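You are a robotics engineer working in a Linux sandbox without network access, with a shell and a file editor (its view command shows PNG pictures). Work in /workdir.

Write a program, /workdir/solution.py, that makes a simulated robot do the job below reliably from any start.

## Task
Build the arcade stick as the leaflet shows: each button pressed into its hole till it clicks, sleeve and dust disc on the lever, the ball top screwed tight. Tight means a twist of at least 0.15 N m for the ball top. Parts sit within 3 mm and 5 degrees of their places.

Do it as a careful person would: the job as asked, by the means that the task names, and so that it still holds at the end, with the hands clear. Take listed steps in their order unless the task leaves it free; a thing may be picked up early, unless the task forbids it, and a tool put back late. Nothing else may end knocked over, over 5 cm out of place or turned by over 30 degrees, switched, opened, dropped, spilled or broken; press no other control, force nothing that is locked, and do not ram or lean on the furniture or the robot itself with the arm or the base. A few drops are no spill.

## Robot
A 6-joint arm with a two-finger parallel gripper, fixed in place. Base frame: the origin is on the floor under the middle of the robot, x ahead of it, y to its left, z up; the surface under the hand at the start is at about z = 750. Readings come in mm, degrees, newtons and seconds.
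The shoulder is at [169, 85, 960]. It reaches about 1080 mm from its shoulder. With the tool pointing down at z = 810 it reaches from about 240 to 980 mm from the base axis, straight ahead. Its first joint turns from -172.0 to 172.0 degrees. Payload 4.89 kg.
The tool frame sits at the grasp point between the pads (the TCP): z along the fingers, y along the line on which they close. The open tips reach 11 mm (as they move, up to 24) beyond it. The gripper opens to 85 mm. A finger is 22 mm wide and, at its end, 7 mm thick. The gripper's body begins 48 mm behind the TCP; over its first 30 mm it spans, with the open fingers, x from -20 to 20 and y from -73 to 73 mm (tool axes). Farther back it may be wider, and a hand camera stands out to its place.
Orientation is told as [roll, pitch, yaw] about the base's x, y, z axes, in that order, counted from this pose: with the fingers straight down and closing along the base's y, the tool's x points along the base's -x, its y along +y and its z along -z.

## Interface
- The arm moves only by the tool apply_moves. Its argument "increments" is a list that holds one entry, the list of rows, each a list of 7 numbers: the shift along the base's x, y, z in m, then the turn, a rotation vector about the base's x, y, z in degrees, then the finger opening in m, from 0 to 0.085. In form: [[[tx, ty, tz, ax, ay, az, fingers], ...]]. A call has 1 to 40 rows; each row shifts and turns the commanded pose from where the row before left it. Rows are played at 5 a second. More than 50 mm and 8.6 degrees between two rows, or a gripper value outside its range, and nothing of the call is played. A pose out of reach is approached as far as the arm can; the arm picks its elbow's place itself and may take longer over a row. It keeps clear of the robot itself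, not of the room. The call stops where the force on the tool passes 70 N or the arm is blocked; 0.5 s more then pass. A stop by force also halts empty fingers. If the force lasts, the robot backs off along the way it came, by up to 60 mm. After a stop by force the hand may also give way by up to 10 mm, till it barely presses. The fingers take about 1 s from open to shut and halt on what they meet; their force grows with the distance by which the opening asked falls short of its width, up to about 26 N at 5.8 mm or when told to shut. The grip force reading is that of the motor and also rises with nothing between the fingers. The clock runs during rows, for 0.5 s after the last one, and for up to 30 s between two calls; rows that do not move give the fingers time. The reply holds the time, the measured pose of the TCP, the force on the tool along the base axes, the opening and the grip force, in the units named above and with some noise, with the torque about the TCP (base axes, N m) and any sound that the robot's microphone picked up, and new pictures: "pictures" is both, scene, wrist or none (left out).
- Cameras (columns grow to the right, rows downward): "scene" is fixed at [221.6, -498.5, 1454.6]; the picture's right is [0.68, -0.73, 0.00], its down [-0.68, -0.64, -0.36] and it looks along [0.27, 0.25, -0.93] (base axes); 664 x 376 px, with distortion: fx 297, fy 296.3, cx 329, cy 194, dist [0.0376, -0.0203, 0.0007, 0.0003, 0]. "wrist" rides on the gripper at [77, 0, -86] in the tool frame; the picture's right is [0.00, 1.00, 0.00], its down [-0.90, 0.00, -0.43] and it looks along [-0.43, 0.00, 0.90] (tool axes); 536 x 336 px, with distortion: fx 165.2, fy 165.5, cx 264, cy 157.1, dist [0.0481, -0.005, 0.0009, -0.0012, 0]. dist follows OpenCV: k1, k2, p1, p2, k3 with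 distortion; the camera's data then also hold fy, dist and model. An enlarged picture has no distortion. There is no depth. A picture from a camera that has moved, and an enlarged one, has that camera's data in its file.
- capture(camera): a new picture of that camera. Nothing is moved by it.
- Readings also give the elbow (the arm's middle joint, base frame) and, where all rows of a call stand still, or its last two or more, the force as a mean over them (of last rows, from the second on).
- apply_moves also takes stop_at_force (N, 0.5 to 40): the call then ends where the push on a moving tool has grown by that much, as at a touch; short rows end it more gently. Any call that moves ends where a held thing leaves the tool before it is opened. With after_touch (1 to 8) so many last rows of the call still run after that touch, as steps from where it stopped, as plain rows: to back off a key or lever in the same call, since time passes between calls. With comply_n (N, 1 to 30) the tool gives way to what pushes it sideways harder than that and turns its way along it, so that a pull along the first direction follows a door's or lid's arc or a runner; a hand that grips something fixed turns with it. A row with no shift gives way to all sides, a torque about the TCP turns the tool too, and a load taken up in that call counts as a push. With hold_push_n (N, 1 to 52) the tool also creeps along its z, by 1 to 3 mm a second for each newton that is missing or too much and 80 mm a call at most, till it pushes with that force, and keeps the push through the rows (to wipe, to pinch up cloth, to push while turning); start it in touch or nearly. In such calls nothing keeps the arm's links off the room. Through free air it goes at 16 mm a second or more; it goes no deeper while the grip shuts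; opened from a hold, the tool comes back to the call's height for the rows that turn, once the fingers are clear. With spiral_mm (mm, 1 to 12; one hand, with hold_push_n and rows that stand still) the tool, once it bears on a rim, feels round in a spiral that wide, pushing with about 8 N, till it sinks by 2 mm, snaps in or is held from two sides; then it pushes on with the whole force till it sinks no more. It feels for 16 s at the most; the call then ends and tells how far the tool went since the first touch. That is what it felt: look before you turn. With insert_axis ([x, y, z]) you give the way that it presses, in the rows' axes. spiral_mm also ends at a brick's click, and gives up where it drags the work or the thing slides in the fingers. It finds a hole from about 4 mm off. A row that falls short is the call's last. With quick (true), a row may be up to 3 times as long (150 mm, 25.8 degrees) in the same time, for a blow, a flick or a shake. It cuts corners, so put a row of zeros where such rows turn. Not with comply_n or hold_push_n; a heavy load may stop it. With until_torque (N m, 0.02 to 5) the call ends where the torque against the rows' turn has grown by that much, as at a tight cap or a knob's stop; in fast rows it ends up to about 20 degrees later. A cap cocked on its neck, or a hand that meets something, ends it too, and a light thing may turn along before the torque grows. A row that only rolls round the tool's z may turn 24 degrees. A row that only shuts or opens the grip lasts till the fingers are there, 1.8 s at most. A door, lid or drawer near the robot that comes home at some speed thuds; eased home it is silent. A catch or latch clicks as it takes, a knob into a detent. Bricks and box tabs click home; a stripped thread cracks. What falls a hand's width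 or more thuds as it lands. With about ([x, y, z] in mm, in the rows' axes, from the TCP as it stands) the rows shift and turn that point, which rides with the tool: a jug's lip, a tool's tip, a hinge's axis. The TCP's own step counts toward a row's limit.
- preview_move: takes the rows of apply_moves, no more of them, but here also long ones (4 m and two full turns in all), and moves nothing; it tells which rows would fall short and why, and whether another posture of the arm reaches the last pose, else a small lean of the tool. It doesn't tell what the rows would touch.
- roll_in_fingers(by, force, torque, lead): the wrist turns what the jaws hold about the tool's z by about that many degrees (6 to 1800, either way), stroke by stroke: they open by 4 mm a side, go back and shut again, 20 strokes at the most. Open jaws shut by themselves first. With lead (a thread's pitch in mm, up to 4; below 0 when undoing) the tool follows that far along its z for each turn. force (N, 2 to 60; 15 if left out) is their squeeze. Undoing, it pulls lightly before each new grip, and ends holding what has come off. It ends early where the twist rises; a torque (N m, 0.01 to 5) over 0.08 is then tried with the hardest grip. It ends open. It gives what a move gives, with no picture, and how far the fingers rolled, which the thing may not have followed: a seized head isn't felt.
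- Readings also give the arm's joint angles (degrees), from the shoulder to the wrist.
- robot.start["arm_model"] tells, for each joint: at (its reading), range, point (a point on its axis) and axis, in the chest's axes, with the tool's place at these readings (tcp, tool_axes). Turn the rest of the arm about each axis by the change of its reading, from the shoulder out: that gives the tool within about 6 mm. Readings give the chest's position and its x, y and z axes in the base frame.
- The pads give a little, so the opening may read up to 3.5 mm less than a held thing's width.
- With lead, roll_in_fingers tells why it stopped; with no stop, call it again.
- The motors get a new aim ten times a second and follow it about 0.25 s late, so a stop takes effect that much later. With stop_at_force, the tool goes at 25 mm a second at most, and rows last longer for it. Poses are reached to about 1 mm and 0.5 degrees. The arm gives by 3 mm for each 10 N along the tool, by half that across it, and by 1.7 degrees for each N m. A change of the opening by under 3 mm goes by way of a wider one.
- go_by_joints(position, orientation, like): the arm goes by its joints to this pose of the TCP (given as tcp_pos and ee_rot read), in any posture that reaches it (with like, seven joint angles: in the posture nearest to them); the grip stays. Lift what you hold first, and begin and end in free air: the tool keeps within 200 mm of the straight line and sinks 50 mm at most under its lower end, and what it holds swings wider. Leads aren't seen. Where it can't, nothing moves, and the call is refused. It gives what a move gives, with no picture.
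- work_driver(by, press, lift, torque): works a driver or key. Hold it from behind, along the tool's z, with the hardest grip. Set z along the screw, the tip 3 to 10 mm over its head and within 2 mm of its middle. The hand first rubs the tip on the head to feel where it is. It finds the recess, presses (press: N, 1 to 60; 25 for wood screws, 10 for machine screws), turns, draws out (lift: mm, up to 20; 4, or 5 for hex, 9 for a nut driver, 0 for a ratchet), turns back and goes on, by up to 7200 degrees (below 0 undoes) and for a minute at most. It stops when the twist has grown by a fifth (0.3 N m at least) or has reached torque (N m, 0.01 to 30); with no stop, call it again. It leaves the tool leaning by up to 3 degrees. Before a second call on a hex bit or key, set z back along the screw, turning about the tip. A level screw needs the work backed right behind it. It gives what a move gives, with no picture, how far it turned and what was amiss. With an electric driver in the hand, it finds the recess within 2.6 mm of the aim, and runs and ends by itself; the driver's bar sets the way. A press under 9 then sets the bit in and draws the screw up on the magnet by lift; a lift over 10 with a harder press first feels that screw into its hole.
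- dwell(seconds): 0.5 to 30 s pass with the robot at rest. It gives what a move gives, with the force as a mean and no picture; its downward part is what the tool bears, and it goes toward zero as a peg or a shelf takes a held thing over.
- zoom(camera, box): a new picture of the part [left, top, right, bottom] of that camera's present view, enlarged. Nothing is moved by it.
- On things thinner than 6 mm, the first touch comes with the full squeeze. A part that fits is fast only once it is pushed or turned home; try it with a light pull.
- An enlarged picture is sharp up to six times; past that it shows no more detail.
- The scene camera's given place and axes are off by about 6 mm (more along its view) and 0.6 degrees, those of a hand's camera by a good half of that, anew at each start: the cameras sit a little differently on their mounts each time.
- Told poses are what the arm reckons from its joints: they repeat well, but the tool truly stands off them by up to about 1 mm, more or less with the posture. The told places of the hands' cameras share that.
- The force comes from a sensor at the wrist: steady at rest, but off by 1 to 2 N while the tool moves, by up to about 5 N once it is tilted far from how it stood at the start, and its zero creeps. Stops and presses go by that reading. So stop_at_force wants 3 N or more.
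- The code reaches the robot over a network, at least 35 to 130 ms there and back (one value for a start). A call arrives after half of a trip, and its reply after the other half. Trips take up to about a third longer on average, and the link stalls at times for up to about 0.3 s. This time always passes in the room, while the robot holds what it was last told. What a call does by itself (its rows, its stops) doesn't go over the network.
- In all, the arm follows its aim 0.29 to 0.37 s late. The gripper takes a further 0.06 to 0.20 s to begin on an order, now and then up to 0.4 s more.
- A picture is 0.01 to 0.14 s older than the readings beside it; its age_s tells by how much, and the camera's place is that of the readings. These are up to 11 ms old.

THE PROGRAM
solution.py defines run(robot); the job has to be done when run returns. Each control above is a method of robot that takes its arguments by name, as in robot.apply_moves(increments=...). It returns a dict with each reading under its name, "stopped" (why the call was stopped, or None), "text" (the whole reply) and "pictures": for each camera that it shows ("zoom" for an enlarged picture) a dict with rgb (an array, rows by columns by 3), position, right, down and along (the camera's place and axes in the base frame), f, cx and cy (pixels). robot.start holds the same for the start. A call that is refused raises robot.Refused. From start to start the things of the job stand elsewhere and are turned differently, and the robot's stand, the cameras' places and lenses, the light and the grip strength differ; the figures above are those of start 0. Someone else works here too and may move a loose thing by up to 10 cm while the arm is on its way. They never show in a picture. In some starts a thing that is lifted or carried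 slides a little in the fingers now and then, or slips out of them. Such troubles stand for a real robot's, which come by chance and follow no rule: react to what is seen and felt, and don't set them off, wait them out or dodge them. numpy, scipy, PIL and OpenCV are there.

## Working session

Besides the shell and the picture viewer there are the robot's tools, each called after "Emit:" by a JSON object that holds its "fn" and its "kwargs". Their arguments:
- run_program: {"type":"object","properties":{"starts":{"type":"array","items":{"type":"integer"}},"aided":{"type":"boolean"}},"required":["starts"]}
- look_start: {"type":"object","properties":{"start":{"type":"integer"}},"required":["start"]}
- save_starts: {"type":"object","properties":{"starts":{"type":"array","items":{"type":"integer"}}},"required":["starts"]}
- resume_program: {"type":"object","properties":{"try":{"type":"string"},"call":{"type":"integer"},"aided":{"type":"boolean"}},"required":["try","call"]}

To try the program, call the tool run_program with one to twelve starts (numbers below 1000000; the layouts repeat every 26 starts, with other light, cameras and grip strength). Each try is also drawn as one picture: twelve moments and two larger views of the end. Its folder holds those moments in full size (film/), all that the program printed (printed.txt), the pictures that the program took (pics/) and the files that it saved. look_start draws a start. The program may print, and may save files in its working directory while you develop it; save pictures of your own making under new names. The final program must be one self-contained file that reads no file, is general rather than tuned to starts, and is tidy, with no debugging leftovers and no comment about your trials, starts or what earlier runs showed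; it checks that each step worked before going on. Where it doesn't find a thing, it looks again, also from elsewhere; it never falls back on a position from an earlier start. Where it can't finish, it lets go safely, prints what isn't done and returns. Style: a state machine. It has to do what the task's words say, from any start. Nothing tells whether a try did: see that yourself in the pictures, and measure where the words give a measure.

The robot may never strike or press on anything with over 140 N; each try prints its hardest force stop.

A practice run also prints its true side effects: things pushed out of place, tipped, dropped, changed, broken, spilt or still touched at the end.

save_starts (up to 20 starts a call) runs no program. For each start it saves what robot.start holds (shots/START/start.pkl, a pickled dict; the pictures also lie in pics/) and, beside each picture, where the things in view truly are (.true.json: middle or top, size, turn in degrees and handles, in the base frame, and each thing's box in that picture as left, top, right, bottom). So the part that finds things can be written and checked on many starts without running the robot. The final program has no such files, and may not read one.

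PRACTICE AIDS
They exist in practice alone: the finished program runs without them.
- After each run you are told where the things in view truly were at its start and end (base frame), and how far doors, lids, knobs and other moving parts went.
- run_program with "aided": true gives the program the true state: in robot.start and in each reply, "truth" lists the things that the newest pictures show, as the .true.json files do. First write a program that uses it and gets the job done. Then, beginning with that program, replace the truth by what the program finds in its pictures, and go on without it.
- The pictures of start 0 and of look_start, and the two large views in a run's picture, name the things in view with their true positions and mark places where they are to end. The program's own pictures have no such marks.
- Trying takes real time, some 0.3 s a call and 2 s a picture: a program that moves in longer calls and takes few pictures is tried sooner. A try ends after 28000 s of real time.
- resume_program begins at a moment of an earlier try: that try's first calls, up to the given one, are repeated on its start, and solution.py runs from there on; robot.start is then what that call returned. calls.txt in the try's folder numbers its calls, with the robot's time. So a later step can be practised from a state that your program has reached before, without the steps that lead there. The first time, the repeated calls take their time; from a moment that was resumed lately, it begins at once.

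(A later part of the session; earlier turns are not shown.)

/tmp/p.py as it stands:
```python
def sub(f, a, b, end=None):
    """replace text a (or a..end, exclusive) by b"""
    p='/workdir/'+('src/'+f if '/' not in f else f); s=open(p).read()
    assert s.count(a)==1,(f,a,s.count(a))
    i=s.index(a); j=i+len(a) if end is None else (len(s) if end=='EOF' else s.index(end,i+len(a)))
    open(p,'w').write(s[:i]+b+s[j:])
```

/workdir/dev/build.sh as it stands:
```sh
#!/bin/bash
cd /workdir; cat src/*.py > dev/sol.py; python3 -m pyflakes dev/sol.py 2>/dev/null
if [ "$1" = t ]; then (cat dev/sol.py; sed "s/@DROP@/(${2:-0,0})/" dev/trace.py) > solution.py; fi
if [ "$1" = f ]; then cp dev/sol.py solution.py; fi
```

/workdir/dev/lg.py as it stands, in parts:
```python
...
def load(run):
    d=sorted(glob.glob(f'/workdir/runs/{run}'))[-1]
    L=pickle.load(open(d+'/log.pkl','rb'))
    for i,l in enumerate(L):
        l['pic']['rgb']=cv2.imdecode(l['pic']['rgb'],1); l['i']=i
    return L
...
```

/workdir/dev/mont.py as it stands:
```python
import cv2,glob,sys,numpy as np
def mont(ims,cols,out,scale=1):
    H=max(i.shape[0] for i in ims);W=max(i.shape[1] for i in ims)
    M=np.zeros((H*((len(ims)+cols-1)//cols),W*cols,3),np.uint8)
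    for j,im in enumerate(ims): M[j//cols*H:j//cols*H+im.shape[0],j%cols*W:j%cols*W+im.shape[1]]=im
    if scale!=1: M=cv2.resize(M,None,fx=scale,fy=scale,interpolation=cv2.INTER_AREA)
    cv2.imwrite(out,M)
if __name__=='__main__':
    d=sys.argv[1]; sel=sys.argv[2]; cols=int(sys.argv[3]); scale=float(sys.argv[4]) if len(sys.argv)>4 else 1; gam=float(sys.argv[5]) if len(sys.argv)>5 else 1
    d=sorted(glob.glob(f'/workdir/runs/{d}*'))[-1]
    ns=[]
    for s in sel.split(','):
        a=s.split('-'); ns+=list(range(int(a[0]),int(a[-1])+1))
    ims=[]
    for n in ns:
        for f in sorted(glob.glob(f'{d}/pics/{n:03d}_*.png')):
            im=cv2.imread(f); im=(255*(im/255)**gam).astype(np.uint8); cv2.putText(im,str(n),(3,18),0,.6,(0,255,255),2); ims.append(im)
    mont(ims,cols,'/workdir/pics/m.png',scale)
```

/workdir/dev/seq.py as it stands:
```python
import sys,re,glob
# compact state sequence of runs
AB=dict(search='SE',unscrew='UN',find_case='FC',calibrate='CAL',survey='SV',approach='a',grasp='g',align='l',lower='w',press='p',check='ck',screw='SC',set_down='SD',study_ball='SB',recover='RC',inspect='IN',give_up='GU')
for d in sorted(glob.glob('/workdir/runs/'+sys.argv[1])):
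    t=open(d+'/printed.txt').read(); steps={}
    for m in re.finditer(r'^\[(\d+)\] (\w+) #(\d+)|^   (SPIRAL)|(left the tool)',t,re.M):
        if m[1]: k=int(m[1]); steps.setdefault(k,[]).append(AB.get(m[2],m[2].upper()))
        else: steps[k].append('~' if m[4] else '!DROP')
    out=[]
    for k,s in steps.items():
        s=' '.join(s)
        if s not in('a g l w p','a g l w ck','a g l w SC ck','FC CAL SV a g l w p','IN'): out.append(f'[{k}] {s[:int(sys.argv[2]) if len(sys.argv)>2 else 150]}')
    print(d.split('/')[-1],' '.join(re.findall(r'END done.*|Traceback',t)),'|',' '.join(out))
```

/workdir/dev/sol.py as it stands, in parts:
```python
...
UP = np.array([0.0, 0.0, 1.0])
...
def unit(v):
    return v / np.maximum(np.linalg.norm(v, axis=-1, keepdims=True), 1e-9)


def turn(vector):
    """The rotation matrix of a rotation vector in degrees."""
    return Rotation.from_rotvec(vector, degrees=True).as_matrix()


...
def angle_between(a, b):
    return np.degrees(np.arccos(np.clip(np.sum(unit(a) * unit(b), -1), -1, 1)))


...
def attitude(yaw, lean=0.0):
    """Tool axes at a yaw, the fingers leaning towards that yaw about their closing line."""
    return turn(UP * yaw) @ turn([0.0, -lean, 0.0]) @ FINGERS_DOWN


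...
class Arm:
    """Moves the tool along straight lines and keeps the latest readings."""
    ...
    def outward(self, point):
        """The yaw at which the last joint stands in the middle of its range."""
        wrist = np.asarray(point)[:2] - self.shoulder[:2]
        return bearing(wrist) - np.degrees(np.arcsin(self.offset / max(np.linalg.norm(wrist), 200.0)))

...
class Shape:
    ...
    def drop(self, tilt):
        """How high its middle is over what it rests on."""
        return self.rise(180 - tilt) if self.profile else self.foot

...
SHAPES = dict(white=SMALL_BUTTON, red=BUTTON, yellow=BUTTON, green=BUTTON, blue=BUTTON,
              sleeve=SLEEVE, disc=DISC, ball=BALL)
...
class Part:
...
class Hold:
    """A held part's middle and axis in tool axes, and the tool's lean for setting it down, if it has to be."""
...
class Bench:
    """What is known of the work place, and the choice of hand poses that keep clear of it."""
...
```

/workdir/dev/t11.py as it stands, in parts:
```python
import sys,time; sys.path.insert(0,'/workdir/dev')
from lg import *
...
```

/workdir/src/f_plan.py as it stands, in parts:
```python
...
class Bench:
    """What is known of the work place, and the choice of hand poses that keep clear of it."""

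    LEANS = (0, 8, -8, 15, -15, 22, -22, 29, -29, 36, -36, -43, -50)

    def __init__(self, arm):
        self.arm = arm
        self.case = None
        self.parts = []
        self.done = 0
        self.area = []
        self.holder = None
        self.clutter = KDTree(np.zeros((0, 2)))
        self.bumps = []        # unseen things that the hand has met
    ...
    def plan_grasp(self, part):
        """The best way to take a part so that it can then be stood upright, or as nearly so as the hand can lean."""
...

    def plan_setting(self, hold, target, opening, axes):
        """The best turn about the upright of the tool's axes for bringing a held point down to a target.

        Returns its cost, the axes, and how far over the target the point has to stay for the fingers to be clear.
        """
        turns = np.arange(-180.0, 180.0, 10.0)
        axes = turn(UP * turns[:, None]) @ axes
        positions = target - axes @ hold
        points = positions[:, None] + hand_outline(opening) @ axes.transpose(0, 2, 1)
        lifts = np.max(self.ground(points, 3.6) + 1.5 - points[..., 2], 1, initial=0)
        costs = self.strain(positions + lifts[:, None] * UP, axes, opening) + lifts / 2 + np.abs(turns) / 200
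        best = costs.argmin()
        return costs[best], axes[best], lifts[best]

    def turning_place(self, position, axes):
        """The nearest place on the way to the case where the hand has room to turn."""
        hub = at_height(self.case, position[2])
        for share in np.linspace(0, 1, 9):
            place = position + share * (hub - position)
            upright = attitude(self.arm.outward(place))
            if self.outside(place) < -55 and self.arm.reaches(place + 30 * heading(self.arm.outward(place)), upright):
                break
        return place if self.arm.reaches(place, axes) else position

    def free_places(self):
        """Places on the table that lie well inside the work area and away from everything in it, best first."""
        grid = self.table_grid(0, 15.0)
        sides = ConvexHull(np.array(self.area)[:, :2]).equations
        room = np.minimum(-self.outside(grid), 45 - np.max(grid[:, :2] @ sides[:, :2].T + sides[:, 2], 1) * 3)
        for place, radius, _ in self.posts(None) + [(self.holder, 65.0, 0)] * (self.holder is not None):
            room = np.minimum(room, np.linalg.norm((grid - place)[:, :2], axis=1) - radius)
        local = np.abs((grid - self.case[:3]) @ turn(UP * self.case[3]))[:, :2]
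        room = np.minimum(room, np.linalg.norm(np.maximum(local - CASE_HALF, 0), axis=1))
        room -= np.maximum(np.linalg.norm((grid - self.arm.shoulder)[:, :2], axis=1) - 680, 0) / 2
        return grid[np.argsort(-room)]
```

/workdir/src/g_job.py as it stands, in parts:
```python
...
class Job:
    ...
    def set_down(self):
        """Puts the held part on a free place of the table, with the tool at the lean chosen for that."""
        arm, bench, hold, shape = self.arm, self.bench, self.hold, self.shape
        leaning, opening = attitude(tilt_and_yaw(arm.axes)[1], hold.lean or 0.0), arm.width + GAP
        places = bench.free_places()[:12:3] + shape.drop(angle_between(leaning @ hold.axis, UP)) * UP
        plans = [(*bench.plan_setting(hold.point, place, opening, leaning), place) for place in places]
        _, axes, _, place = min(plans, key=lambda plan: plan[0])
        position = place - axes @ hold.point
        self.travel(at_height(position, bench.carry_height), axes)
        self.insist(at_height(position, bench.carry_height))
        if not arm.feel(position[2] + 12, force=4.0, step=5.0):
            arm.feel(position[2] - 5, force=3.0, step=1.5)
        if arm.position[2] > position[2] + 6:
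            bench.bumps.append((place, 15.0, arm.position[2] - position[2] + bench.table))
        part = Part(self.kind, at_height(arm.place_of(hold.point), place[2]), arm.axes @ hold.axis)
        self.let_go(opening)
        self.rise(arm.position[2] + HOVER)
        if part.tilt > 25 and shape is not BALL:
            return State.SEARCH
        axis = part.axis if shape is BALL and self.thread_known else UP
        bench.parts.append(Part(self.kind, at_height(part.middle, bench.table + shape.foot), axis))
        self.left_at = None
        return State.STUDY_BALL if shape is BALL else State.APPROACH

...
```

Emit:
{"fn": "run_program", "kwargs": {"starts": [132,135,139,140,143,146,150,151], "aided": true}}

```text
start 132: the program ran to its end; ended at 2635 s after 947 calls; force stops 0; side effects: none; picture: runs/030_start132/film.png
truly, at the start (base frame, mm): arcade stick case middle [341.0, 454.0, 792.0], turned 136.0 degrees; lever sleeve middle [730.0, 548.0, 762.0], turned -75.0 degrees; dust disc middle [645.0, 601.0, 764.0], turned -51.0 degrees; blue arcade button middle [486.0, 505.0, 766.0], turned -57.0 degrees; red arcade button middle [506.0, 758.0, 766.0], turned 123.0 degrees; yellow arcade button middle [271.0, 754.0, 766.0], turned -17.0 degrees; green arcade button middle [414.0, 776.0, 766.0], turned -41.0 degrees; red arcade button middle [536.0, 449.0, 766.0], turned 146.0 degrees; yellow arcade button middle [275.0, 678.0, 766.0], turned -129.0 degrees; green arcade button middle [551.0, 700.0, 766.0], turned -109.0 degrees; blue arcade button middle [404.0, 583.0, 766.0], turned 12.0 degrees; small white button middle [365.0, 670.0, 764.0], turned -4.0 degrees; small white button middle [335.0, 731.0, 764.0],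 turned 40.0 degrees; ball top middle [520.0, 602.0, 767.0], turned -138.0 degrees
truly, at the end (base frame, mm): arcade stick case middle [341.0, 454.0, 792.0], turned 136.0 degrees; dust disc middle [399.0, 404.0, 801.0], turned -40.0 degrees; blue arcade button middle [291.0, 534.0, 792.0], turned -54.0 degrees; red arcade button middle [372.0, 463.0, 792.0], turned 61.0 degrees; yellow arcade button middle [338.0, 479.0, 792.0], turned -55.0 degrees; green arcade button middle [312.0, 504.0, 792.0], turned -56.0 degrees; red arcade button middle [311.0, 452.0, 792.0], turned 141.0 degrees; yellow arcade button middle [286.0, 477.0, 792.0], turned -111.0 degrees; green arcade button middle [264.0, 507.0, 792.0], turned -110.0 degrees; blue arcade button middle [346.0, 436.0, 792.0], turned -39.0 degrees; small white button middle [259.0, 449.0, 793.0], turned 92.0 degrees; small white button middle [285.0, 424.0, 793.0], turned 39.0 degrees; ball top middle [399.0, 404.0, 842.0], turned -157.0 degrees; thumb nut middle [528.0, 356.0, 756.0], turned -45.0 degrees; thumb nut middle [563.0, 392.0, 756.0], turned -45.0 degrees; round cell middle [619.0, 436.0, 764.0], turned -45.0 degrees

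start 135: the program ran to its end; ended at 1428 s after 605 calls; force stops 0; side effects: none; picture: runs/030_start135/film.png
truly, at the start (base frame, mm): arcade stick case middle [534.0, 320.0, 792.0], turned -169.0 degrees; lever sleeve middle [603.0, 508.0, 762.0], turned -164.0 degrees; dust disc middle [832.0, 263.0, 764.0], turned -83.0 degrees; blue arcade button middle [760.0, 318.0, 766.0], turned -95.0 degrees; red arcade button middle [849.0, 621.0, 766.0], turned -1.0 degrees; yellow arcade button middle [824.0, 566.0, 766.0], turned 3.0 degrees; green arcade button middle [768.0, 661.0, 766.0], turned 16.0 degrees; red arcade button middle [763.0, 253.0, 766.0], turned 41.0 degrees; yellow arcade button middle [742.0, 393.0, 766.0], turned -15.0 degrees; green arcade button middle [721.0, 455.0, 766.0], turned -85.0 degrees; blue arcade button middle [803.0, 497.0, 766.0], turned -179.0 degrees; small white button middle [798.0, 373.0, 764.0], turned -91.0 degrees; small white button middle [646.0, 494.0, 764.0], turned -27.0 degrees; ball top middle [839.0, 206.0, 772.0], turned -83.0 degrees; fume fan base middle [602.0, 0.0, 787.0], turned -90.0 degrees; thumb nut middle [625.0, 129.0, 756.0], turned -90.0 degrees
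truly, at the end (base frame, mm): arcade stick case middle [532.0, 319.0, 792.0], turned -169.0 degrees; lever sleeve middle [606.0, 337.0, 812.0], turned -162.0 degrees; dust disc middle [605.0, 336.0, 801.0], turned -84.0 degrees; blue arcade button middle [437.0, 324.0, 792.0], turned -28.0 degrees; red arcade button middle [542.0, 350.0, 792.0], turned 29.0 degrees; yellow arcade button middle [509.0, 331.0, 792.0], turned -54.0 degrees; green arcade button middle [474.0, 324.0, 792.0], turned 35.0 degrees; red arcade button middle [516.0, 294.0, 792.0], turned 75.0 degrees; yellow arcade button middle [481.0, 287.0, 792.0], turned -64.0 degrees; green arcade button middle [444.0, 287.0, 792.0], turned -88.0 degrees; blue arcade button middle [549.0, 312.0, 792.0], turned -179.0 degrees; small white button middle [488.0, 250.0, 793.0], turned 18.0 degrees; small white button middle [523.0, 257.0, 793.0], turned -41.0 degrees; ball top middle [605.0, 338.0, 842.0], turned -103.0 degrees; thumb nut middle [575.0, 179.0, 756.0], turned -90.0 degrees; thumb nut middle [625.0, 179.0, 756.0], turned -90.0 degrees

start 139: the program ran to its end; ended at 2040 s after 771 calls; force stops 0; side effects: none; picture: runs/030_start139/film.png
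truly, at the start (base frame, mm): arcade stick case middle [215.0, -544.0, 792.0], turned 90.0 degrees; lever sleeve middle [594.0, -692.0, 762.0], turned 39.0 degrees; dust disc middle [165.0, -785.0, 764.0], turned -179.0 degrees; blue arcade button middle [337.0, -574.0, 766.0], turned -119.0 degrees; red arcade button middle [343.0, -450.0, 766.0], turned -2.0 degrees; yellow arcade button middle [494.0, -654.0, 766.0], turned -123.0 degrees; green arcade button middle [299.0, -708.0, 766.0], turned -75.0 degrees; red arcade button middle [184.0, -717.0, 766.0], turned -41.0 degrees; yellow arcade button middle [392.0, -621.0, 766.0], turned -82.0 degrees; green arcade button middle [383.0, -791.0, 766.0], turned -68.0 degrees; blue arcade button middle [416.0, -700.0, 766.0], turned 89.0 degrees; small white button middle [311.0, -787.0, 764.0], turned 90.0 degrees; small white button middle [438.0, -785.0, 764.0], turned 16.0 degrees; ball top middle [258.0, -772.0, 767.0], turned 20.0 degrees; thumb nut middle [79.0, -525.0, 756.0], turned 180.0 degrees; thumb nut middle [79.0, -575.0, 756.0], turned 180.0 degrees
truly, at the end (base frame, mm): arcade stick case middle [215.0, -544.0, 792.0], turned 90.0 degrees; lever sleeve middle [218.0, -620.0, 812.0], turned 20.0 degrees; dust disc middle [218.0, -620.0, 801.0], turned -178.0 degrees; blue arcade button middle [238.0, -452.0, 792.0], turned -63.0 degrees; red arcade button middle [193.0, -524.0, 792.0], turned -64.0 degrees; yellow arcade button middle [193.0, -488.0, 792.0], turned 166.0 degrees; green arcade button middle [231.0, -488.0, 792.0], turned 88.0 degrees; red arcade button middle [243.0, -560.0, 792.0], turned 6.0 degrees; yellow arcade button middle [231.0, -524.0, 792.0], turned -82.0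 degrees; green arcade button middle [200.0, -452.0, 792.0], turned -110.0 degrees; blue arcade button middle [205.0, -560.0, 792.0], turned 85.0 degrees; small white button middle [155.0, -488.0, 793.0], turned -142.0 degrees; small white button middle [155.0, -524.0, 793.0], turned 17.0 degrees; ball top middle [219.0, -620.0, 842.0], turned -3.0 degrees; thumb nut middle [79.0, -575.0, 756.0], turned 180.0 degrees; thumb nut middle [79.0, -525.0, 756.0], turned 180.0 degrees

start 140: the program ran to its end; ended at 1751 s after 542 calls; force stops 0; side effects: none; picture: runs/030_start140/film.png
truly, at the start (base frame, mm): arcade stick case middle [566.0, -286.0, 792.0], turned -136.0 degrees; lever sleeve middle [788.0, -357.0, 762.0], turned -138.0 degrees; dust disc middle [666.0, -509.0, 764.0], turned -146.0 degrees; blue arcade button middle [738.0, -111.0, 766.0], turned -42.0 degrees; red arcade button middle [818.0, -259.0, 766.0], turned -130.0 degrees; yellow arcade button middle [839.0, -321.0, 766.0], turned -126.0 degrees; green arcade button middle [720.0, -338.0, 766.0], turned -30.0 degrees; red arcade button middle [623.0, -420.0, 766.0], turned -15.0 degrees; yellow arcade button middle [764.0, -219.0, 766.0], turned -146.0 degrees; green arcade button middle [705.0, -182.0, 766.0], turned 127.0 degrees; blue arcade button middle [773.0, -311.0, 766.0], turned 132.0 degrees; small white button middle [746.0, -410.0, 764.0], turned 162.0 degrees; small white button middle [809.0, -171.0, 764.0], turned 5.0 degrees; ball top middle [685.0, -394.0, 767.0], turned -60.0 degrees
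truly, at the end (base frame, mm): arcade stick case middle [566.0, -286.0, 792.0], turned -136.0 degrees; lever sleeve middle [788.0, -357.0, 762.0], turned -138.0 degrees; dust disc middle [666.0, -509.0, 764.0], turned -146.0 degrees; blue arcade button middle [738.0, -111.0, 766.0], turned -42.0 degrees; red arcade button middle [818.0, -259.0, 766.0], turned -130.0 degrees; yellow arcade button middle [839.0, -321.0, 766.0], turned -126.0 degrees; yellow arcade button middle [764.0, -219.0, 766.0], turned -146.0 degrees; green arcade button middle [705.0, -182.0, 766.0], turned 127.0 degrees; blue arcade button middle [773.0, -311.0, 766.0], turned 132.0 degrees; ball top middle [686.0, -396.0, 767.0], turned -63.0 degrees; arcade stick leaflet middle [904.0, -480.0, 883.0], turned -135.0 degrees; lever parts holder middle [657.0, -515.0, 757.0], turned -146.0 degrees; round cell middle [534.0, -504.0, 764.0], turned 45.0 degrees; round cell middle [507.0, -477.0, 764.0], turned -135.0 degrees; square fan middle [544.0, -608.0, 762.0], turned -129.0 degrees; fan parts holder middle [488.0, -523.0, 756.0], turned -135.0 degrees

start 143: the program ran to its end; ended at 1231 s after 552 calls; force stops 0; side effects: none; picture: runs/030_start143/film.png
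truly, at the start (base frame, mm): arcade stick case middle [500.0, 620.0, 792.0], turned 70.0 degrees; lever sleeve middle [419.0, 422.0, 762.0], turned -114.0 degrees; dust disc middle [722.0, 411.0, 764.0], turned -90.0 degrees; blue arcade button middle [652.0, 452.0, 766.0], turned -86.0 degrees; red arcade button middle [643.0, 832.0, 766.0], turned -174.0 degrees; yellow arcade button middle [695.0, 734.0, 766.0], turned 101.0 degrees; green arcade button middle [659.0, 569.0, 766.0], turned 21.0 degrees; red arcade button middle [659.0, 395.0, 766.0], turned 58.0 degrees; yellow arcade button middle [696.0, 507.0, 766.0], turned 79.0 degrees; green arcade button middle [729.0, 621.0, 766.0], turned -170.0 degrees; blue arcade button middle [671.0, 626.0, 766.0], turned 168.0 degrees; small white button middle [729.0, 564.0, 764.0], turned -160.0 degrees; small white button middle [536.0, 379.0, 764.0], turned -97.0 degrees; ball top middle [730.0, 309.0, 767.0], turned 3.0 degrees; fan guard middle [615.0, 223.0, 765.0], turned -90.0 degrees; carbon filter middle [615.0, 133.0, 755.0], turned -82.0 degrees
truly, at the end (base frame, mm): arcade stick case middle [500.0, 620.0, 792.0], turned 70.0 degrees; dust disc middle [478.0, 546.0, 801.0], turned -90.0 degrees; blue arcade button middle [553.0, 698.0, 792.0], turned -86.0 degrees; red arcade button middle [521.0, 595.0, 792.0], turned -123.0 degrees; yellow arcade button middle [522.0, 633.0, 792.0], turned 82.0 degrees; green arcade button middle [517.0, 711.0, 792.0], turned 20.0 degrees; red arcade button middle [486.0, 646.0, 792.0], turned 68.0 degrees; yellow arcade button middle [498.0, 680.0, 792.0], turned 75.0 degrees; green arcade button middle [534.0, 667.0, 792.0], turned -68.0 degrees; blue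 arcade button middle [485.0, 608.0, 792.0], turned -159.0 degrees; small white button middle [463.0, 692.0, 793.0], turned -134.0 degrees; small white button middle [450.0, 659.0, 793.0], turned -93.0 degrees; ball top middle [478.0, 547.0, 842.0], turned 27.0 degrees; arcade stick leaflet middle [883.0, 593.0, 883.0], turned -92.0 degrees; thumb nut middle [525.0, 329.0, 756.0], turned -90.0 degrees; lever parts holder middle [722.0, 400.0, 757.0], turned -90.0 degrees

start 146: the program ran to its end; ended at 1121 s after 530 calls; force stops 0; side effects: none; picture: runs/030_start146/film.png
truly, at the start (base frame, mm): arcade stick case middle [529.0, 365.0, 792.0], turned -93.0 degrees; lever sleeve middle [677.0, 586.0, 762.0], turned -99.0 degrees; dust disc middle [732.0, 246.0, 764.0], turned -81.0 degrees; blue arcade button middle [657.0, 494.0, 766.0], turned -96.0 degrees; red arcade button middle [737.0, 470.0, 766.0], turned 148.0 degrees; yellow arcade button middle [388.0, 466.0, 766.0], turned 133.0 degrees; green arcade button middle [551.0, 598.0, 766.0], turned -156.0 degrees; red arcade button middle [659.0, 245.0, 766.0], turned 58.0 degrees; yellow arcade button middle [691.0, 339.0, 766.0], turned 7.0 degrees; green arcade button middle [727.0, 645.0, 766.0], turned -102.0 degrees; blue arcade button middle [623.0, 561.0, 766.0], turned 12.0 degrees; small white button middle [666.0, 411.0, 764.0], turned -5.0 degrees; small white button middle [733.0, 414.0, 764.0], turned 170.0 degrees; ball top middle [740.0, 190.0, 772.0], turned -81.0 degrees
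truly, at the end (base frame, mm): arcade stick case middle [528.0, 365.0, 792.0], turned -93.0 degrees; dust disc middle [529.0, 441.0, 801.0], turned -70.0 degrees; blue arcade button middle [539.0, 380.0, 792.0], turned -47.0 degrees; red arcade button middle [501.0, 382.0, 792.0], turned 96.0 degrees; yellow arcade button middle [547.0, 308.0, 792.0], turned 60.0 degrees; green arcade button middle [509.0, 310.0, 792.0], turned 40.0 degrees; red arcade button middle [549.0, 344.0, 792.0], turned 56.0 degrees; yellow arcade button middle [511.0, 346.0, 792.0], turned 66.0 degrees; green arcade button middle [538.0, 272.0, 792.0], turned -104.0 degrees; blue arcade button middle [500.0, 274.0, 792.0], turned -6.0 degrees; small white button middle [587.0, 341.0, 793.0], turned -4.0 degrees; small white button middle [585.0, 306.0, 793.0], turned -164.0 degrees; ball top middle [529.0, 441.0, 842.0], turned -91.0 degrees; thumb nut middle [525.0, 179.0, 756.0], turned -90.0 degrees; round cell middle [596.0, 171.0, 764.0], turned -90.0 degrees; round cell middle [634.0, 171.0, 764.0], turned 90.0 degrees

start 150: the program ran to its end; ended at 1450 s after 641 calls; force stops 0; side effects: none; picture: runs/030_start150/film.png
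truly, at the start (base frame, mm): arcade stick case middle [533.0, -346.0, 792.0], turned 52.0 degrees; lever sleeve middle [611.0, -463.0, 762.0], turned -176.0 degrees; dust disc middle [672.0, -583.0, 764.0], turned -134.0 degrees; blue arcade button middle [642.0, -431.0, 766.0], turned -126.0 degrees; red arcade button middle [799.0, -298.0, 766.0], turned 125.0 degrees; yellow arcade button middle [848.0, -243.0, 766.0], turned 38.0 degrees; green arcade button middle [682.0, -475.0, 766.0], turned -129.0 degrees; red arcade button middle [610.0, -532.0, 766.0], turned 14.0 degrees; yellow arcade button middle [625.0, -188.0, 766.0], turned -30.0 degrees; green arcade button middle [834.0, -338.0, 766.0], turned 129.0 degrees; blue arcade button middle [739.0, -393.0, 766.0], turned 130.0 degrees; small white button middle [881.0, -314.0, 764.0], turned 31.0 degrees; small white button middle [770.0, -482.0, 764.0], turned 104.0 degrees; ball top middle [590.0, -657.0, 766.0], turned 149.0 degrees; thumb nut middle [427.0, -457.0, 756.0], turned -135.0 degrees; thumb nut middle [462.0, -492.0, 756.0], turned -135.0 degrees
truly, at the end (base frame, mm): arcade stick case middle [483.0, -299.0, 792.0], turned 54.0 degrees; dust disc middle [441.0, -363.0, 801.0], turned -133.0 degrees; blue arcade button middle [465.0, -306.0, 792.0], turned -166.0 degrees; red arcade button middle [496.0, -329.0, 792.0], turned 88.0 degrees; yellow arcade button middle [507.0, -292.0, 792.0], turned 5.0 degrees; green arcade button middle [524.0, -216.0, 792.0], turned -128.0 degrees; red arcade button middle [477.0, -270.0, 792.0], turned -17.0 degrees; yellow arcade button middle [498.0, -241.0, 792.0], turned -50.0 degrees; green arcade button middle [528.0, -263.0, 792.0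], turned 127.0 degrees; blue arcade button middle [555.0, -238.0, 792.0], turned 133.0 degrees; small white button middle [446.0, -248.0, 793.0], turned 32.0 degrees; small white button middle [467.0, -219.0, 793.0], turned 123.0 degrees; ball top middle [441.0, -363.0, 842.0], turned 142.0 degrees; thumb nut middle [427.0, -457.0, 756.0], turned -135.0 degrees; thumb nut middle [462.0, -492.0, 756.0], turned -135.0 degrees; thumb nut middle [392.0, -492.0, 756.0], turned -135.0 degrees

start 151: the program ran to its end; ended at 1670 s after 682 calls; force stops 0; side effects: none; picture: runs/030_start151/film.png
truly, at the start (base frame, mm): arcade stick case middle [575.0, 216.0, 792.0], turned -89.0 degrees; lever sleeve middle [829.0, 222.0, 762.0], turned 138.0 degrees; dust disc middle [821.0, 95.0, 764.0], turned -88.0 degrees; blue arcade button middle [693.0, 137.0, 766.0], turned -99.0 degrees; red arcade button middle [571.0, 399.0, 766.0], turned -175.0 degrees; yellow arcade button middle [682.0, 501.0, 766.0], turned -64.0 degrees; green arcade button middle [779.0, 452.0, 766.0], turned -107.0 degrees; red arcade button middle [750.0, 170.0, 766.0], turned 77.0 degrees; yellow arcade button middle [821.0, 323.0, 766.0], turned -58.0 degrees; green arcade button middle [780.0, 383.0, 766.0], turned -95.0 degrees; blue arcade button middle [711.0, 246.0, 766.0], turned 172.0 degrees; small white button middle [732.0, 364.0, 764.0], turned -5.0 degrees; small white button middle [738.0, 316.0, 764.0], turned -86.0 degrees; ball top middle [829.0, 24.0, 772.0], turned -15.0 degrees; fume fan base middle [602.0, -150.0, 787.0], turned -90.0 degrees; rubber spacer middle [575.0, -277.0, 754.0], turned -90.0 degrees
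truly, at the end (base frame, mm): arcade stick case middle [575.0, 216.0, 792.0], turned -89.0 degrees; lever sleeve middle [569.0, 292.0, 812.0], turned 134.0 degrees; dust disc middle [569.0, 293.0, 801.0], turned -88.0 degrees; blue arcade button middle [554.0, 124.0, 792.0], turned -101.0 degrees; red arcade button middle [547.0, 231.0, 792.0], turned 39.0 degrees; yellow arcade button middle [599.0, 161.0, 792.0], turned -112.0 degrees; green arcade button middle [561.0, 160.0, 792.0], turned -45.0 degrees; red arcade button middle [598.0, 197.0, 792.0], turned 76.0 degrees; yellow arcade button middle [560.0, 196.0, 792.0], turned 70.0 degrees; green arcade button middle [592.0, 125.0, 792.0], turned -95.0 degrees; blue arcade button middle [585.0, 232.0, 792.0], turned 110.0 degrees; small white button middle [637.0, 162.0, 793.0], turned -10.0 degrees; small white button middle [636.0, 198.0, 793.0], turned -100.0 degrees; ball top middle [569.0, 292.0, 842.0], turned -14.0 degrees; thumb nut middle [625.0, 29.0, 756.0], turned -90.0 degrees; thumb nut middle [575.0, 29.0, 756.0], turned -90.0 degrees
```

```bash
cd /workdir; python3 dev/seq.py '030*' 300; sed -n '/^\[3\]/,$p' runs/030_start140/printed.txt | cut -c1-170 | head -90
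```

```text
030_start132 END done 13 calls 947 pics 342 t 2635.2 | [0] FC CAL SV a SE a g l !DROP RC ck SE SV a g l w p [1] a SE a g l !DROP RC ck SE a g l w p [9] a g l RC !DROP RC ck SE a g SD SE a g !DROP RC ck SE a g SD a a g l w p [11] a g l w ~ l SD a g l w ck [12] a g SD SB a g l w SC ck
030_start135 END done 13 calls 605 pics 128 t 1428.0 | [0] FC CAL SV a SE a g l !DROP RC ck SE a a g l w p [1] a g SD RC !DROP RC ck SE a g SD a g l !DROP RC ck SE a g l w p [3] a a g l w p [5] a a g l !DROP RC ck SE a g l w p [6] a g SD SE a g SD SE a g l w p [7] a g l !DROP RC ck SE a g SD a a g l w p [11] a g l w ~ ck [12] a a g l w SC ck
030_start139 END done 13 calls 771 pics 210 t 2040.0 | [0] FC CAL SV a g l !DROP RC ck SE a g l w p [1] a g SD SE a g SD a g l !DROP RC ck SE a g l w p [2] a SE a g l !DROP RC ck SE a SE a g l w p [5] a g l !DROP RC ck SE a a g l w p [6] a a g l w p [7] a g SD SE a g SD a g l !DROP RC ck SE a SE a g l w p [12] a g SD SB a g l w SC ck
030_start140 END done 1 calls 542 pics 191 t 1750.8 | [0] FC CAL SV a g l !DROP RC ck SE a g l w p [1] a g SD SE a g SD SE a g SD SE a g SD SE a g SD SE a g SD SE a g SD SE a g SD SE a g SD SE a g SD SE a g SD SE a g SD SE a g SD SE a SE a GU
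030_start143 END done 13 calls 552 pics 114 t 1230.8 | [0] FC CAL SV a g l !DROP RC ck SE a g l w p [1] a g l !DROP RC ck SE a g SD a g l w p [6] a SE a g l !DROP RC ck SE a a g l w p [12] a g SD SB a g SD SB a g l w SC ck
030_start146 END done 13 calls 530 pics 101 t 1120.8 | [0] FC CAL SV a g l !DROP RC ck SE a g l w p [1] a g l !DROP RC ck SE a SE a g l w p [2] a g l !DROP RC ck SE a g l w p [3] a g l !DROP RC ck SE a g l w p [8] a g SD a g l w p [11] a g l w ~ ck [12] a a g l w SC ck
030_start150 END done 13 calls 641 pics 140 t 1449.5 | [0] FC CAL FC CAL SV a g l !DROP RC ck SE a g l w p [1] a SE a g SD a a g l !DROP RC ck SE a g a g SD SE a g SD a a g l w p [6] a g l !DROP RC ck SE a a g l w p [12] a a g SD SB a g SD SB a g l w SC ck
030_start151 END done 13 calls 682 pics 143 t 1669.8 | [0] FC CAL SV a g l !DROP RC ck SE a a g l w p [1] a SE a g SD SE a g SD a a g l !DROP RC ck SE a g SD SE a g SD a a g l w p [3] a g l !DROP RC ck SE a g l w p [7] a g l !DROP RC ck SE a g SD SE a g SD a g l w p [8] a g l !DROP RC ck SE a g SD SE a g SD a g l w p [9] a g l !DROP RC ck SE a g l w p [12] a a a g l w SC ck
```

```bash
cd /workdir && sed -n '/^\[0\] approach/,$p' runs/030_start140/printed.txt | cut -c1-170 | head -100
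```

```text
[0] approach #48 t=81 pic=24
      measure white[ 746.6 -410.2  772.5]t0b0s0.86
    grasp(c0.1 yaw-42lean-0 [ 0.   0.  16.4] w27)
[0] grasp #52 t=91 pic=25
    hold [ 0.  -0.  16.5] up-lean -0 None w 26.9 
[0] align #56 t=100 pic=25
   FORCED DROP left the tool
[0] recover #57 t=105 pic=25
[0] check #60 t=111 pic=25
      fit_case d=[-0.   0.2 -0.1  0. ] share=0.99
      fit_outline d=[-0.2  0.5  0.8] share=0.34
[0] search #63 t=112 pic=27
      find_pose pic29 x2 white[ 584.7 -285.7  822.4]t0b0s0.53 -> white[ 582.8 -281.1  784.7]t162b115s0.30
      find_pose pic31 x2 white[ 568.3 -316.3  804.7]t0b0s0.50 -> white[ 575.3 -317.7  790.6]t137b-9s0.20
      find_pose pic33 x2 white[ 544.8 -340.1  822.4]t0b0s0.48 -> white[ 539.2 -336.   813.2]t149b-106s0.35
      find_pose pic36 x2 white[ 668.1 -325.4  759.2]t141b45s0.46 -> white[ 670.6 -322.6  763.4]t84b33s0.61
[0] approach #80 t=186 pic=37
      measure white[ 808.9 -171.5  772.5]t0b0s0.81
    grasp(c0.4 yaw12lean8 [ 1.3  0.  16.7] w27)
[0] grasp #84 t=204 pic=38
    hold [ 1.8 -0.  16.1] up-lean 8 None w 26.9 
[0] align #89 t=214 pic=38
      fit_case d=[-0.1 -0.1 -0.  -0. ] share=0.98
      find_held d=[ 0.5 -0.5 -0.1] turn=-0.1 share=0.88
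    hold [ 2.2 -0.5 16.1] up-lean 8 None w 26.9 [yaw12lean8, 7.67]
[0] lower #92 t=218 pic=40
[0] press #96 t=228 pic=40
   #98 appl p=[ 594.3 -343.2  831.4] w=0.0 F=[ 0.7 -0.3  1. ] row 19: TOUCH ['snap']
[1] approach #99 t=236 pic=40
      measure white[ 670.3 -323.1  763.3]t85b33s0.90
    grasp(c46.5 yaw-45lean-15 [-1.5  8.2 16.5] w35 ROUGH)
[1] grasp #103 t=243 pic=41
    hold [-1.2  8.3 16.8] up-lean 50 -14.600000000000001 w 30.4 
[1] set_down #113 t=261 pic=41
   #116 appl p=[ 649.9 -353.2  779.9] w=30.4 F=[ 0.2 -0.9  0.9] row 13: TOUCH 
    at [ 650.  -353.3  825. ] yaw-46lean-14
[1] search #118 t=274 pic=41
      find_pose pic43 x2 white[ 595.2 -342.6  822.4]t0b0s0.50 -> white[ 594.4 -343.1  803.3]t3b91s0.69
      find_pose pic45 x2 white[ 649.4 -361.4  763.3]t85b-60s0.35 -> white[ 652.6 -344.2  763.9]t85b35s0.67
[1] approach #128 t=306 pic=46
      measure white[ 652.7 -344.3  763.3]t85b35s0.78
    grasp(c45.0 yaw-43lean-15 [-1.5  8.2 16.6] w35 ROUGH)
[1] grasp #132 t=322 pic=47
    hold [-1.6  8.1 16.8] up-lean 50 -15.099999999999996 w 30.8 
[1] set_down #136 t=331 pic=47
   #139 appl p=[ 649.6 -353.3  779.6] w=30.8 F=[ 0.2 -0.6  0.3] row 13: TOUCH 
    at [ 649.6 -353.   824.3] yaw-43lean-15
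[1] search #141 t=344 pic=47
      find_pose pic49 x2 white[ 594.5 -342.1  822.4]t0b0s0.50 -> white[ 594.5 -343.1  803.1]t2b97s0.69
      find_pose pic51 x2 white[ 651.1 -343.3  763.3]t85b45s0.32 -> white[ 652.  -343.9  763.8]t85b37s0.66
[1] approach #151 t=376 pic=52
      measure white[ 652.  -343.7  763.3]t85b37s0.81
    grasp(c45.0 yaw-47lean-15 [-0.7  8.4 16.8] w35 ROUGH)
[1] grasp #155 t=392 pic=53
    hold [-1.   8.  16.7] up-lean 35 -14.800021552304928 w 29.7 
[1] set_down #159 t=402 pic=53
   #162 appl p=[ 649.5 -353.3  779.4] w=29.7 F=[ 0.5 -1.2  0.3] row 13: TOUCH 
    at [ 649.3 -353.2  824.2] yaw-47lean-15
[1] search #164 t=414 pic=53
      find_pose pic55 x2 white[ 595.2 -342.5  822.4]t0b0s0.50 -> white[ 594.3 -343.1  802.9]t2b98s0.68
      find_pose pic57 x2 white[ 646.  -355.4  759.2]t141b-60s0.31 -> white[ 653.7 -346.1  762.8]t85b37s0.69
[1] approach #174 t=450 pic=58
      measure white[ 653.6 -345.5  763.3]t85b37s0.73
    grasp(c45.0 yaw-41lean-15 [-1.5  8.2 16.6] w35 ROUGH)
[1] grasp #178 t=467 pic=59
    hold [-1.8  8.4 16.2] up-lean 50 -15.299999999999999 w 30.8 
[1] set_down #186 t=482 pic=59
   #189 appl p=[ 664.5 -338.5  779.1] w=29.7 F=[-0.2 -0.6  0.6] row 13: TOUCH 
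    at [ 664.3 -337.9  824.2] yaw-41lean-15
[1] search #191 t=495 pic=59
      find_pose pic61 x2 white[ 596.7 -341.3  822.4]t0b0s0.55 -> white[ 594.4 -343.2  802.8]t2b98s0.70
      find_pose pic63 x2 white[ 671.2 -325.7  759.2]t141b45s0.33 -> white[ 667.9 -330.7  763.5]t84b43s0.74
[1] approach #201 t=528 pic=64
      measure white[ 668.  -330.6  763.4]t84b42s0.72
    grasp(c45.0 yaw-41lean-15 [-0.6  8.4 16.6] w35 ROUGH)
[1] grasp #205 t=544 pic=65
    hold [-0.9  7.8 16.2] up-lean 35 -14.900195163270622 w 29.7 
[1] set_down #209 t=554 pic=65
   #212 appl p=[ 665.6 -338.   779.3] w=29.7 F=[-0.1 -0.9  0.4] row 12: TOUCH 
    at [ 665.7 -337.9  824. ] yaw-41lean-15
[1] search #214 t=566 pic=65
      find_pose pic67 x2 white[ 596.9 -341.3  822.4]t0b0s0.53 -> white[ 594.4 -343.4  802.3]t2b95s0.66
      find_pose pic69 x2 white[ 668.5 -329.2  763.3]t85b45s0.36 -> white[ 667.8 -328.8  764.5]t83b44s0.75
[1] approach #224 t=599 pic=70
      measure white[ 668.  -329.   763.3]t85b44s0.72
    grasp(c45.0 yaw-46lean-15 [ 0.3  8.4 16.8] w35 ROUGH)
[1] grasp #228 t=615 pic=71
    hold [ 0.3  8.5 17. ] up-lean -23 -15.20002207991399 w 29.2 
[1] set_down #232 t=625 pic=71
   #235 appl p=[ 650.1 -354.9  779.4] w=29.2 F=[ 0.3 -1.1  0.8] row 13: TOUCH 
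    at [ 650.  -354.6  824. ] yaw-47lean-15
[1] search #237 t=637 pic=71
      find_pose pic73 x2 white[ 594.5 -342.2  822.4]t0b0s0.50 -> white[ 594.2 -343.1  802.6]t2b44s0.68
      find_pose pic75 x2 white[ 653.  -346.   763.3]t85b45s0.35 -> white[ 652.7 -345.8  763.6]t86b43s0.67
[1] approach #247 t=669 pic=76
      measure white[ 653.  -346.   763.3]t85b44s0.70
    grasp(c45.0 yaw-41lean-15 [-0.7  8.4 16.9] w35 ROUGH)
[1] grasp #251 t=685 pic=77
    hold [-0.5  8.6 17.1] up-lean 35 -14.800086209522263 w 29.2 
[1] set_down #257 t=697 pic=77
```

```bash
cd /workdir && python3 - <<'E'
import sys; sys.path.insert(0,'/workdir/dev')
from p import sub
sub('f_plan.py','''    def plan_setting(self, hold, target, opening, axes):''','''    def plan_setting(self, hold, target, opening, axes, turns=TURNS):''')
sub('f_plan.py','''        turns = np.arange(-180.0, 180.0, 10.0)
        axes = turn(UP * turns''','''        axes = turn(UP * turns''')
sub('f_plan.py','''    LEANS = (0, 8, -8, 15, -15, 22, -22, 29, -29, 36, -36, -43, -50)
''','''    LEANS = (0, 8, -8, 15, -15, 22, -22, 29, -29, 36, -36, -43, -50)
    TURNS = np.arange(-180.0, 180.0, 10.0)
''')
sub('f_plan.py','''    def turning_place(''','''    def plan_parking(self, kind, hold, opening, axes):
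        """The place and the tool's axes for setting a held part down so that it is easy to take again."""
        options = []
        for rank, place in enumerate(self.free_places(6)):
            place = place + SHAPES[kind].drop(angle_between(axes @ hold.axis, UP)) * UP
            for sector in self.TURNS.reshape(-1, 3):
                cost, turned, _ = self.plan_setting(hold.point, place, opening, axes, sector)
                if np.isfinite(cost):
                    cost += min(self.plan_grasp(Part(kind, place, turned @ hold.axis)).cost, 100) / 2
                options.append((cost + rank, place, turned))
        return min(options, key=lambda option: option[0])[1:]

    def turning_place(''')
sub('f_plan.py','''    def free_places(self):''','''    def free_places(self, count):''')
sub('f_plan.py','''        return grid[np.argsort(-room)]''','''        for _ in range(count):
            place = grid[room.argmax()]
            room = np.where(np.linalg.norm(grid - place, axis=1) < 25, -np.inf, room)
            yield place''')
sub('g_job.py','''        places = bench.free_places()[:12:3]''','''        place, axes = bench.plan_parking(self.kind, hold, opening, leaning)
''',end='        position = place - axes @ hold.point')
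E
sed -n '/def set_down/,/def study_ball/p' src/g_job.py; cat dev/p.py; cat dev/x_resume.py
```

```text
    def set_down(self):
        """Puts the held part on a free place of the table, with the tool at the lean chosen for that."""
        arm, bench, hold, shape = self.arm, self.bench, self.hold, self.shape
        leaning, opening = attitude(tilt_and_yaw(arm.axes)[1], hold.lean or 0.0), arm.width + GAP
        place, axes = bench.plan_parking(self.kind, hold, opening, leaning)
        position = place - axes @ hold.point
        self.travel(at_height(position, bench.carry_height), axes)
        self.insist(at_height(position, bench.carry_height))
        if not arm.feel(position[2] + 12, force=4.0, step=5.0):
            arm.feel(position[2] - 5, force=3.0, step=1.5)
        if arm.position[2] > position[2] + 6:
            bench.bumps.append((place, 15.0, arm.position[2] - position[2] + bench.table))
        part = Part(self.kind, at_height(arm.place_of(hold.point), place[2]), arm.axes @ hold.axis)
        self.let_go(opening)
        self.rise(arm.position[2] + HOVER)
        if part.tilt > 25 and shape is not BALL:
            return State.SEARCH
        axis = part.axis if shape is BALL and self.thread_known else UP
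        bench.parts.append(Part(self.kind, at_height(part.middle, bench.table + shape.foot), axis))
        self.left_at = None
        return State.STUDY_BALL if shape is BALL else State.APPROACH

    def study_ball(self):
def sub(f, a, b, end=None):
    """replace text a (or a..end, exclusive) by b"""
    p='/workdir/'+('src/'+f if '/' not in f else f); s=open(p).read()
    assert s.count(a)==1,(f,a,s.count(a))
    i=s.index(a); j=i+len(a) if end is None else (len(s) if end=='EOF' else s.index(end,i+len(a)))
    open(p,'w').write(s[:i]+b+s[j:])

# ======== experiment: go on from a logged state
def run(robot):
    RUN,N,STATE='@RUN@',@N@,'@STATE@'
    L=_pickle.load(open(f'/workdir/runs/{RUN}/log.pkl','rb')); l=[x for x in L if x['n']<=N][-1]
    now=robot.start; robot.start=_pickle.load(open(f"/workdir/shots/{RUN.split('start')[1]}/start.pkl",'rb')); r=_Proxy(robot)
    j=Job(r); a=j.arm; b=j.bench; a.note(now); a.opening=min(a.width,85)
    j.eye.mount_error=l['e']; j.calibrated=True; b.case=l['case']; b.done=l['done']; b.parts=[Part(*q) for q in l['parts']]
    first=[x for x in L if x['state']=='approach'][0]; b.area=[q[1] for q in first['parts']]; b.holder=[q[1] for q in first['parts'] if q[0]=='disc'][0]
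    fc=j.find_case
    def once():
        j.find_case=fc; return State[STATE]
    j.find_case=once; _JOB[0]=j
    try: j.run()
    finally:
        _pickle.dump(_LOG,open('log.pkl','wb')); print('END done',b.done,'calls',_N[0],'pics',len(_LOG),'t',a.reply['time']); print(' '*4000)
```

```bash
cd /workdir && dev/build.sh && cd dev && cat > t18.py <<'E'
from lg import *
import time,os
class R: pass
def bench_of(run,l,L):
    n=int(run.split('start')[1]); r=R(); r.start=pickle.load(open(f'/workdir/shots/{n%26}/start.pkl','rb'))
    b=Bench(Arm(r)); b.case=l['case']; b.done=l['done']; b.parts=[Part(*q) for q in l['parts']]
    first=[x for x in L if x['state']=='approach'][0]; b.area=[q[1] for q in first['parts']]; b.holder=[q[1] for q in first['parts'] if q[0]=='disc'][0]
    return b
if __name__=='__main__':
  for d in sorted(glob.glob('/workdir/runs/030_*')):
    run=os.path.basename(d); L=load(run)
    l=[x for x in L if x['state']=='align'][0]; b=bench_of(run,l,L)
    out=[]
    for kind in('white','red','sleeve'):
      for lean,ax in((0,[0,1,0]),(-15,unit(np.array([.7,.7,0]))),(15,[1.,0,0])):
        axes=attitude(b.arm.outward(b.case),lean); axis=turn(np.cross(UP,axes@ax)*85/np.linalg.norm(np.cross(UP,axes@ax)))@UP
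        h=Hold(np.array([0,8.,16.6]),axis@axes,lean); t=time.time()
        p,a=b.plan_parking(kind,h,47,axes); t=time.time()-t
        out.append(f"{b.plan_grasp(Part(kind,p,a@h.axis)).cost:.0f}({t:.1f}s)")
    print(run,' '.join(out))
E
python3 t18.py
```

```text
030_start132 7(4.0s) 6(4.1s) 6(3.8s) 7(3.9s) 6(4.1s) 6(3.7s) 8(3.8s) 8(3.5s) 8(3.7s)
030_start135 8(6.4s) 9(5.6s) 6(5.2s) 6(6.1s) 6(6.1s) 6(5.2s) 8(6.2s) 9(6.3s) 8(5.4s)
030_start139 7(5.5s) 6(5.1s) 6(4.9s) 7(5.6s) 6(5.4s) 6(4.9s) 8(5.7s) 8(5.8s) 8(5.1s)
030_start140 8(14.4s) 8(13.8s) 7(11.2s) 9(11.3s) 17(12.6s) 6(13.9s) 9(13.8s) 10(13.0s) 16(14.2s)
030_start143 6(3.6s) 6(3.6s) 6(3.5s) 6(3.5s) 6(3.5s) 6(3.6s) 8(3.5s) 8(3.3s) 8(2.9s)
030_start146 7(7.0s) 7(6.8s) 8(5.8s) 7(5.9s) 7(5.9s) 8(5.7s) 10(6.4s) 8(6.1s) 8(6.1s)
030_start150 6(2.5s) 6(2.5s) 6(2.3s) 6(2.5s) 6(2.5s) 6(2.3s) 8(2.6s) 8(2.7s) 8(2.7s)
030_start151 8(6.3s) 8(6.3s) 7(5.8s) 8(6.3s) 8(6.8s) 6(6.3s) 8(7.1s) 8(6.6s) 8(6.4s)
```

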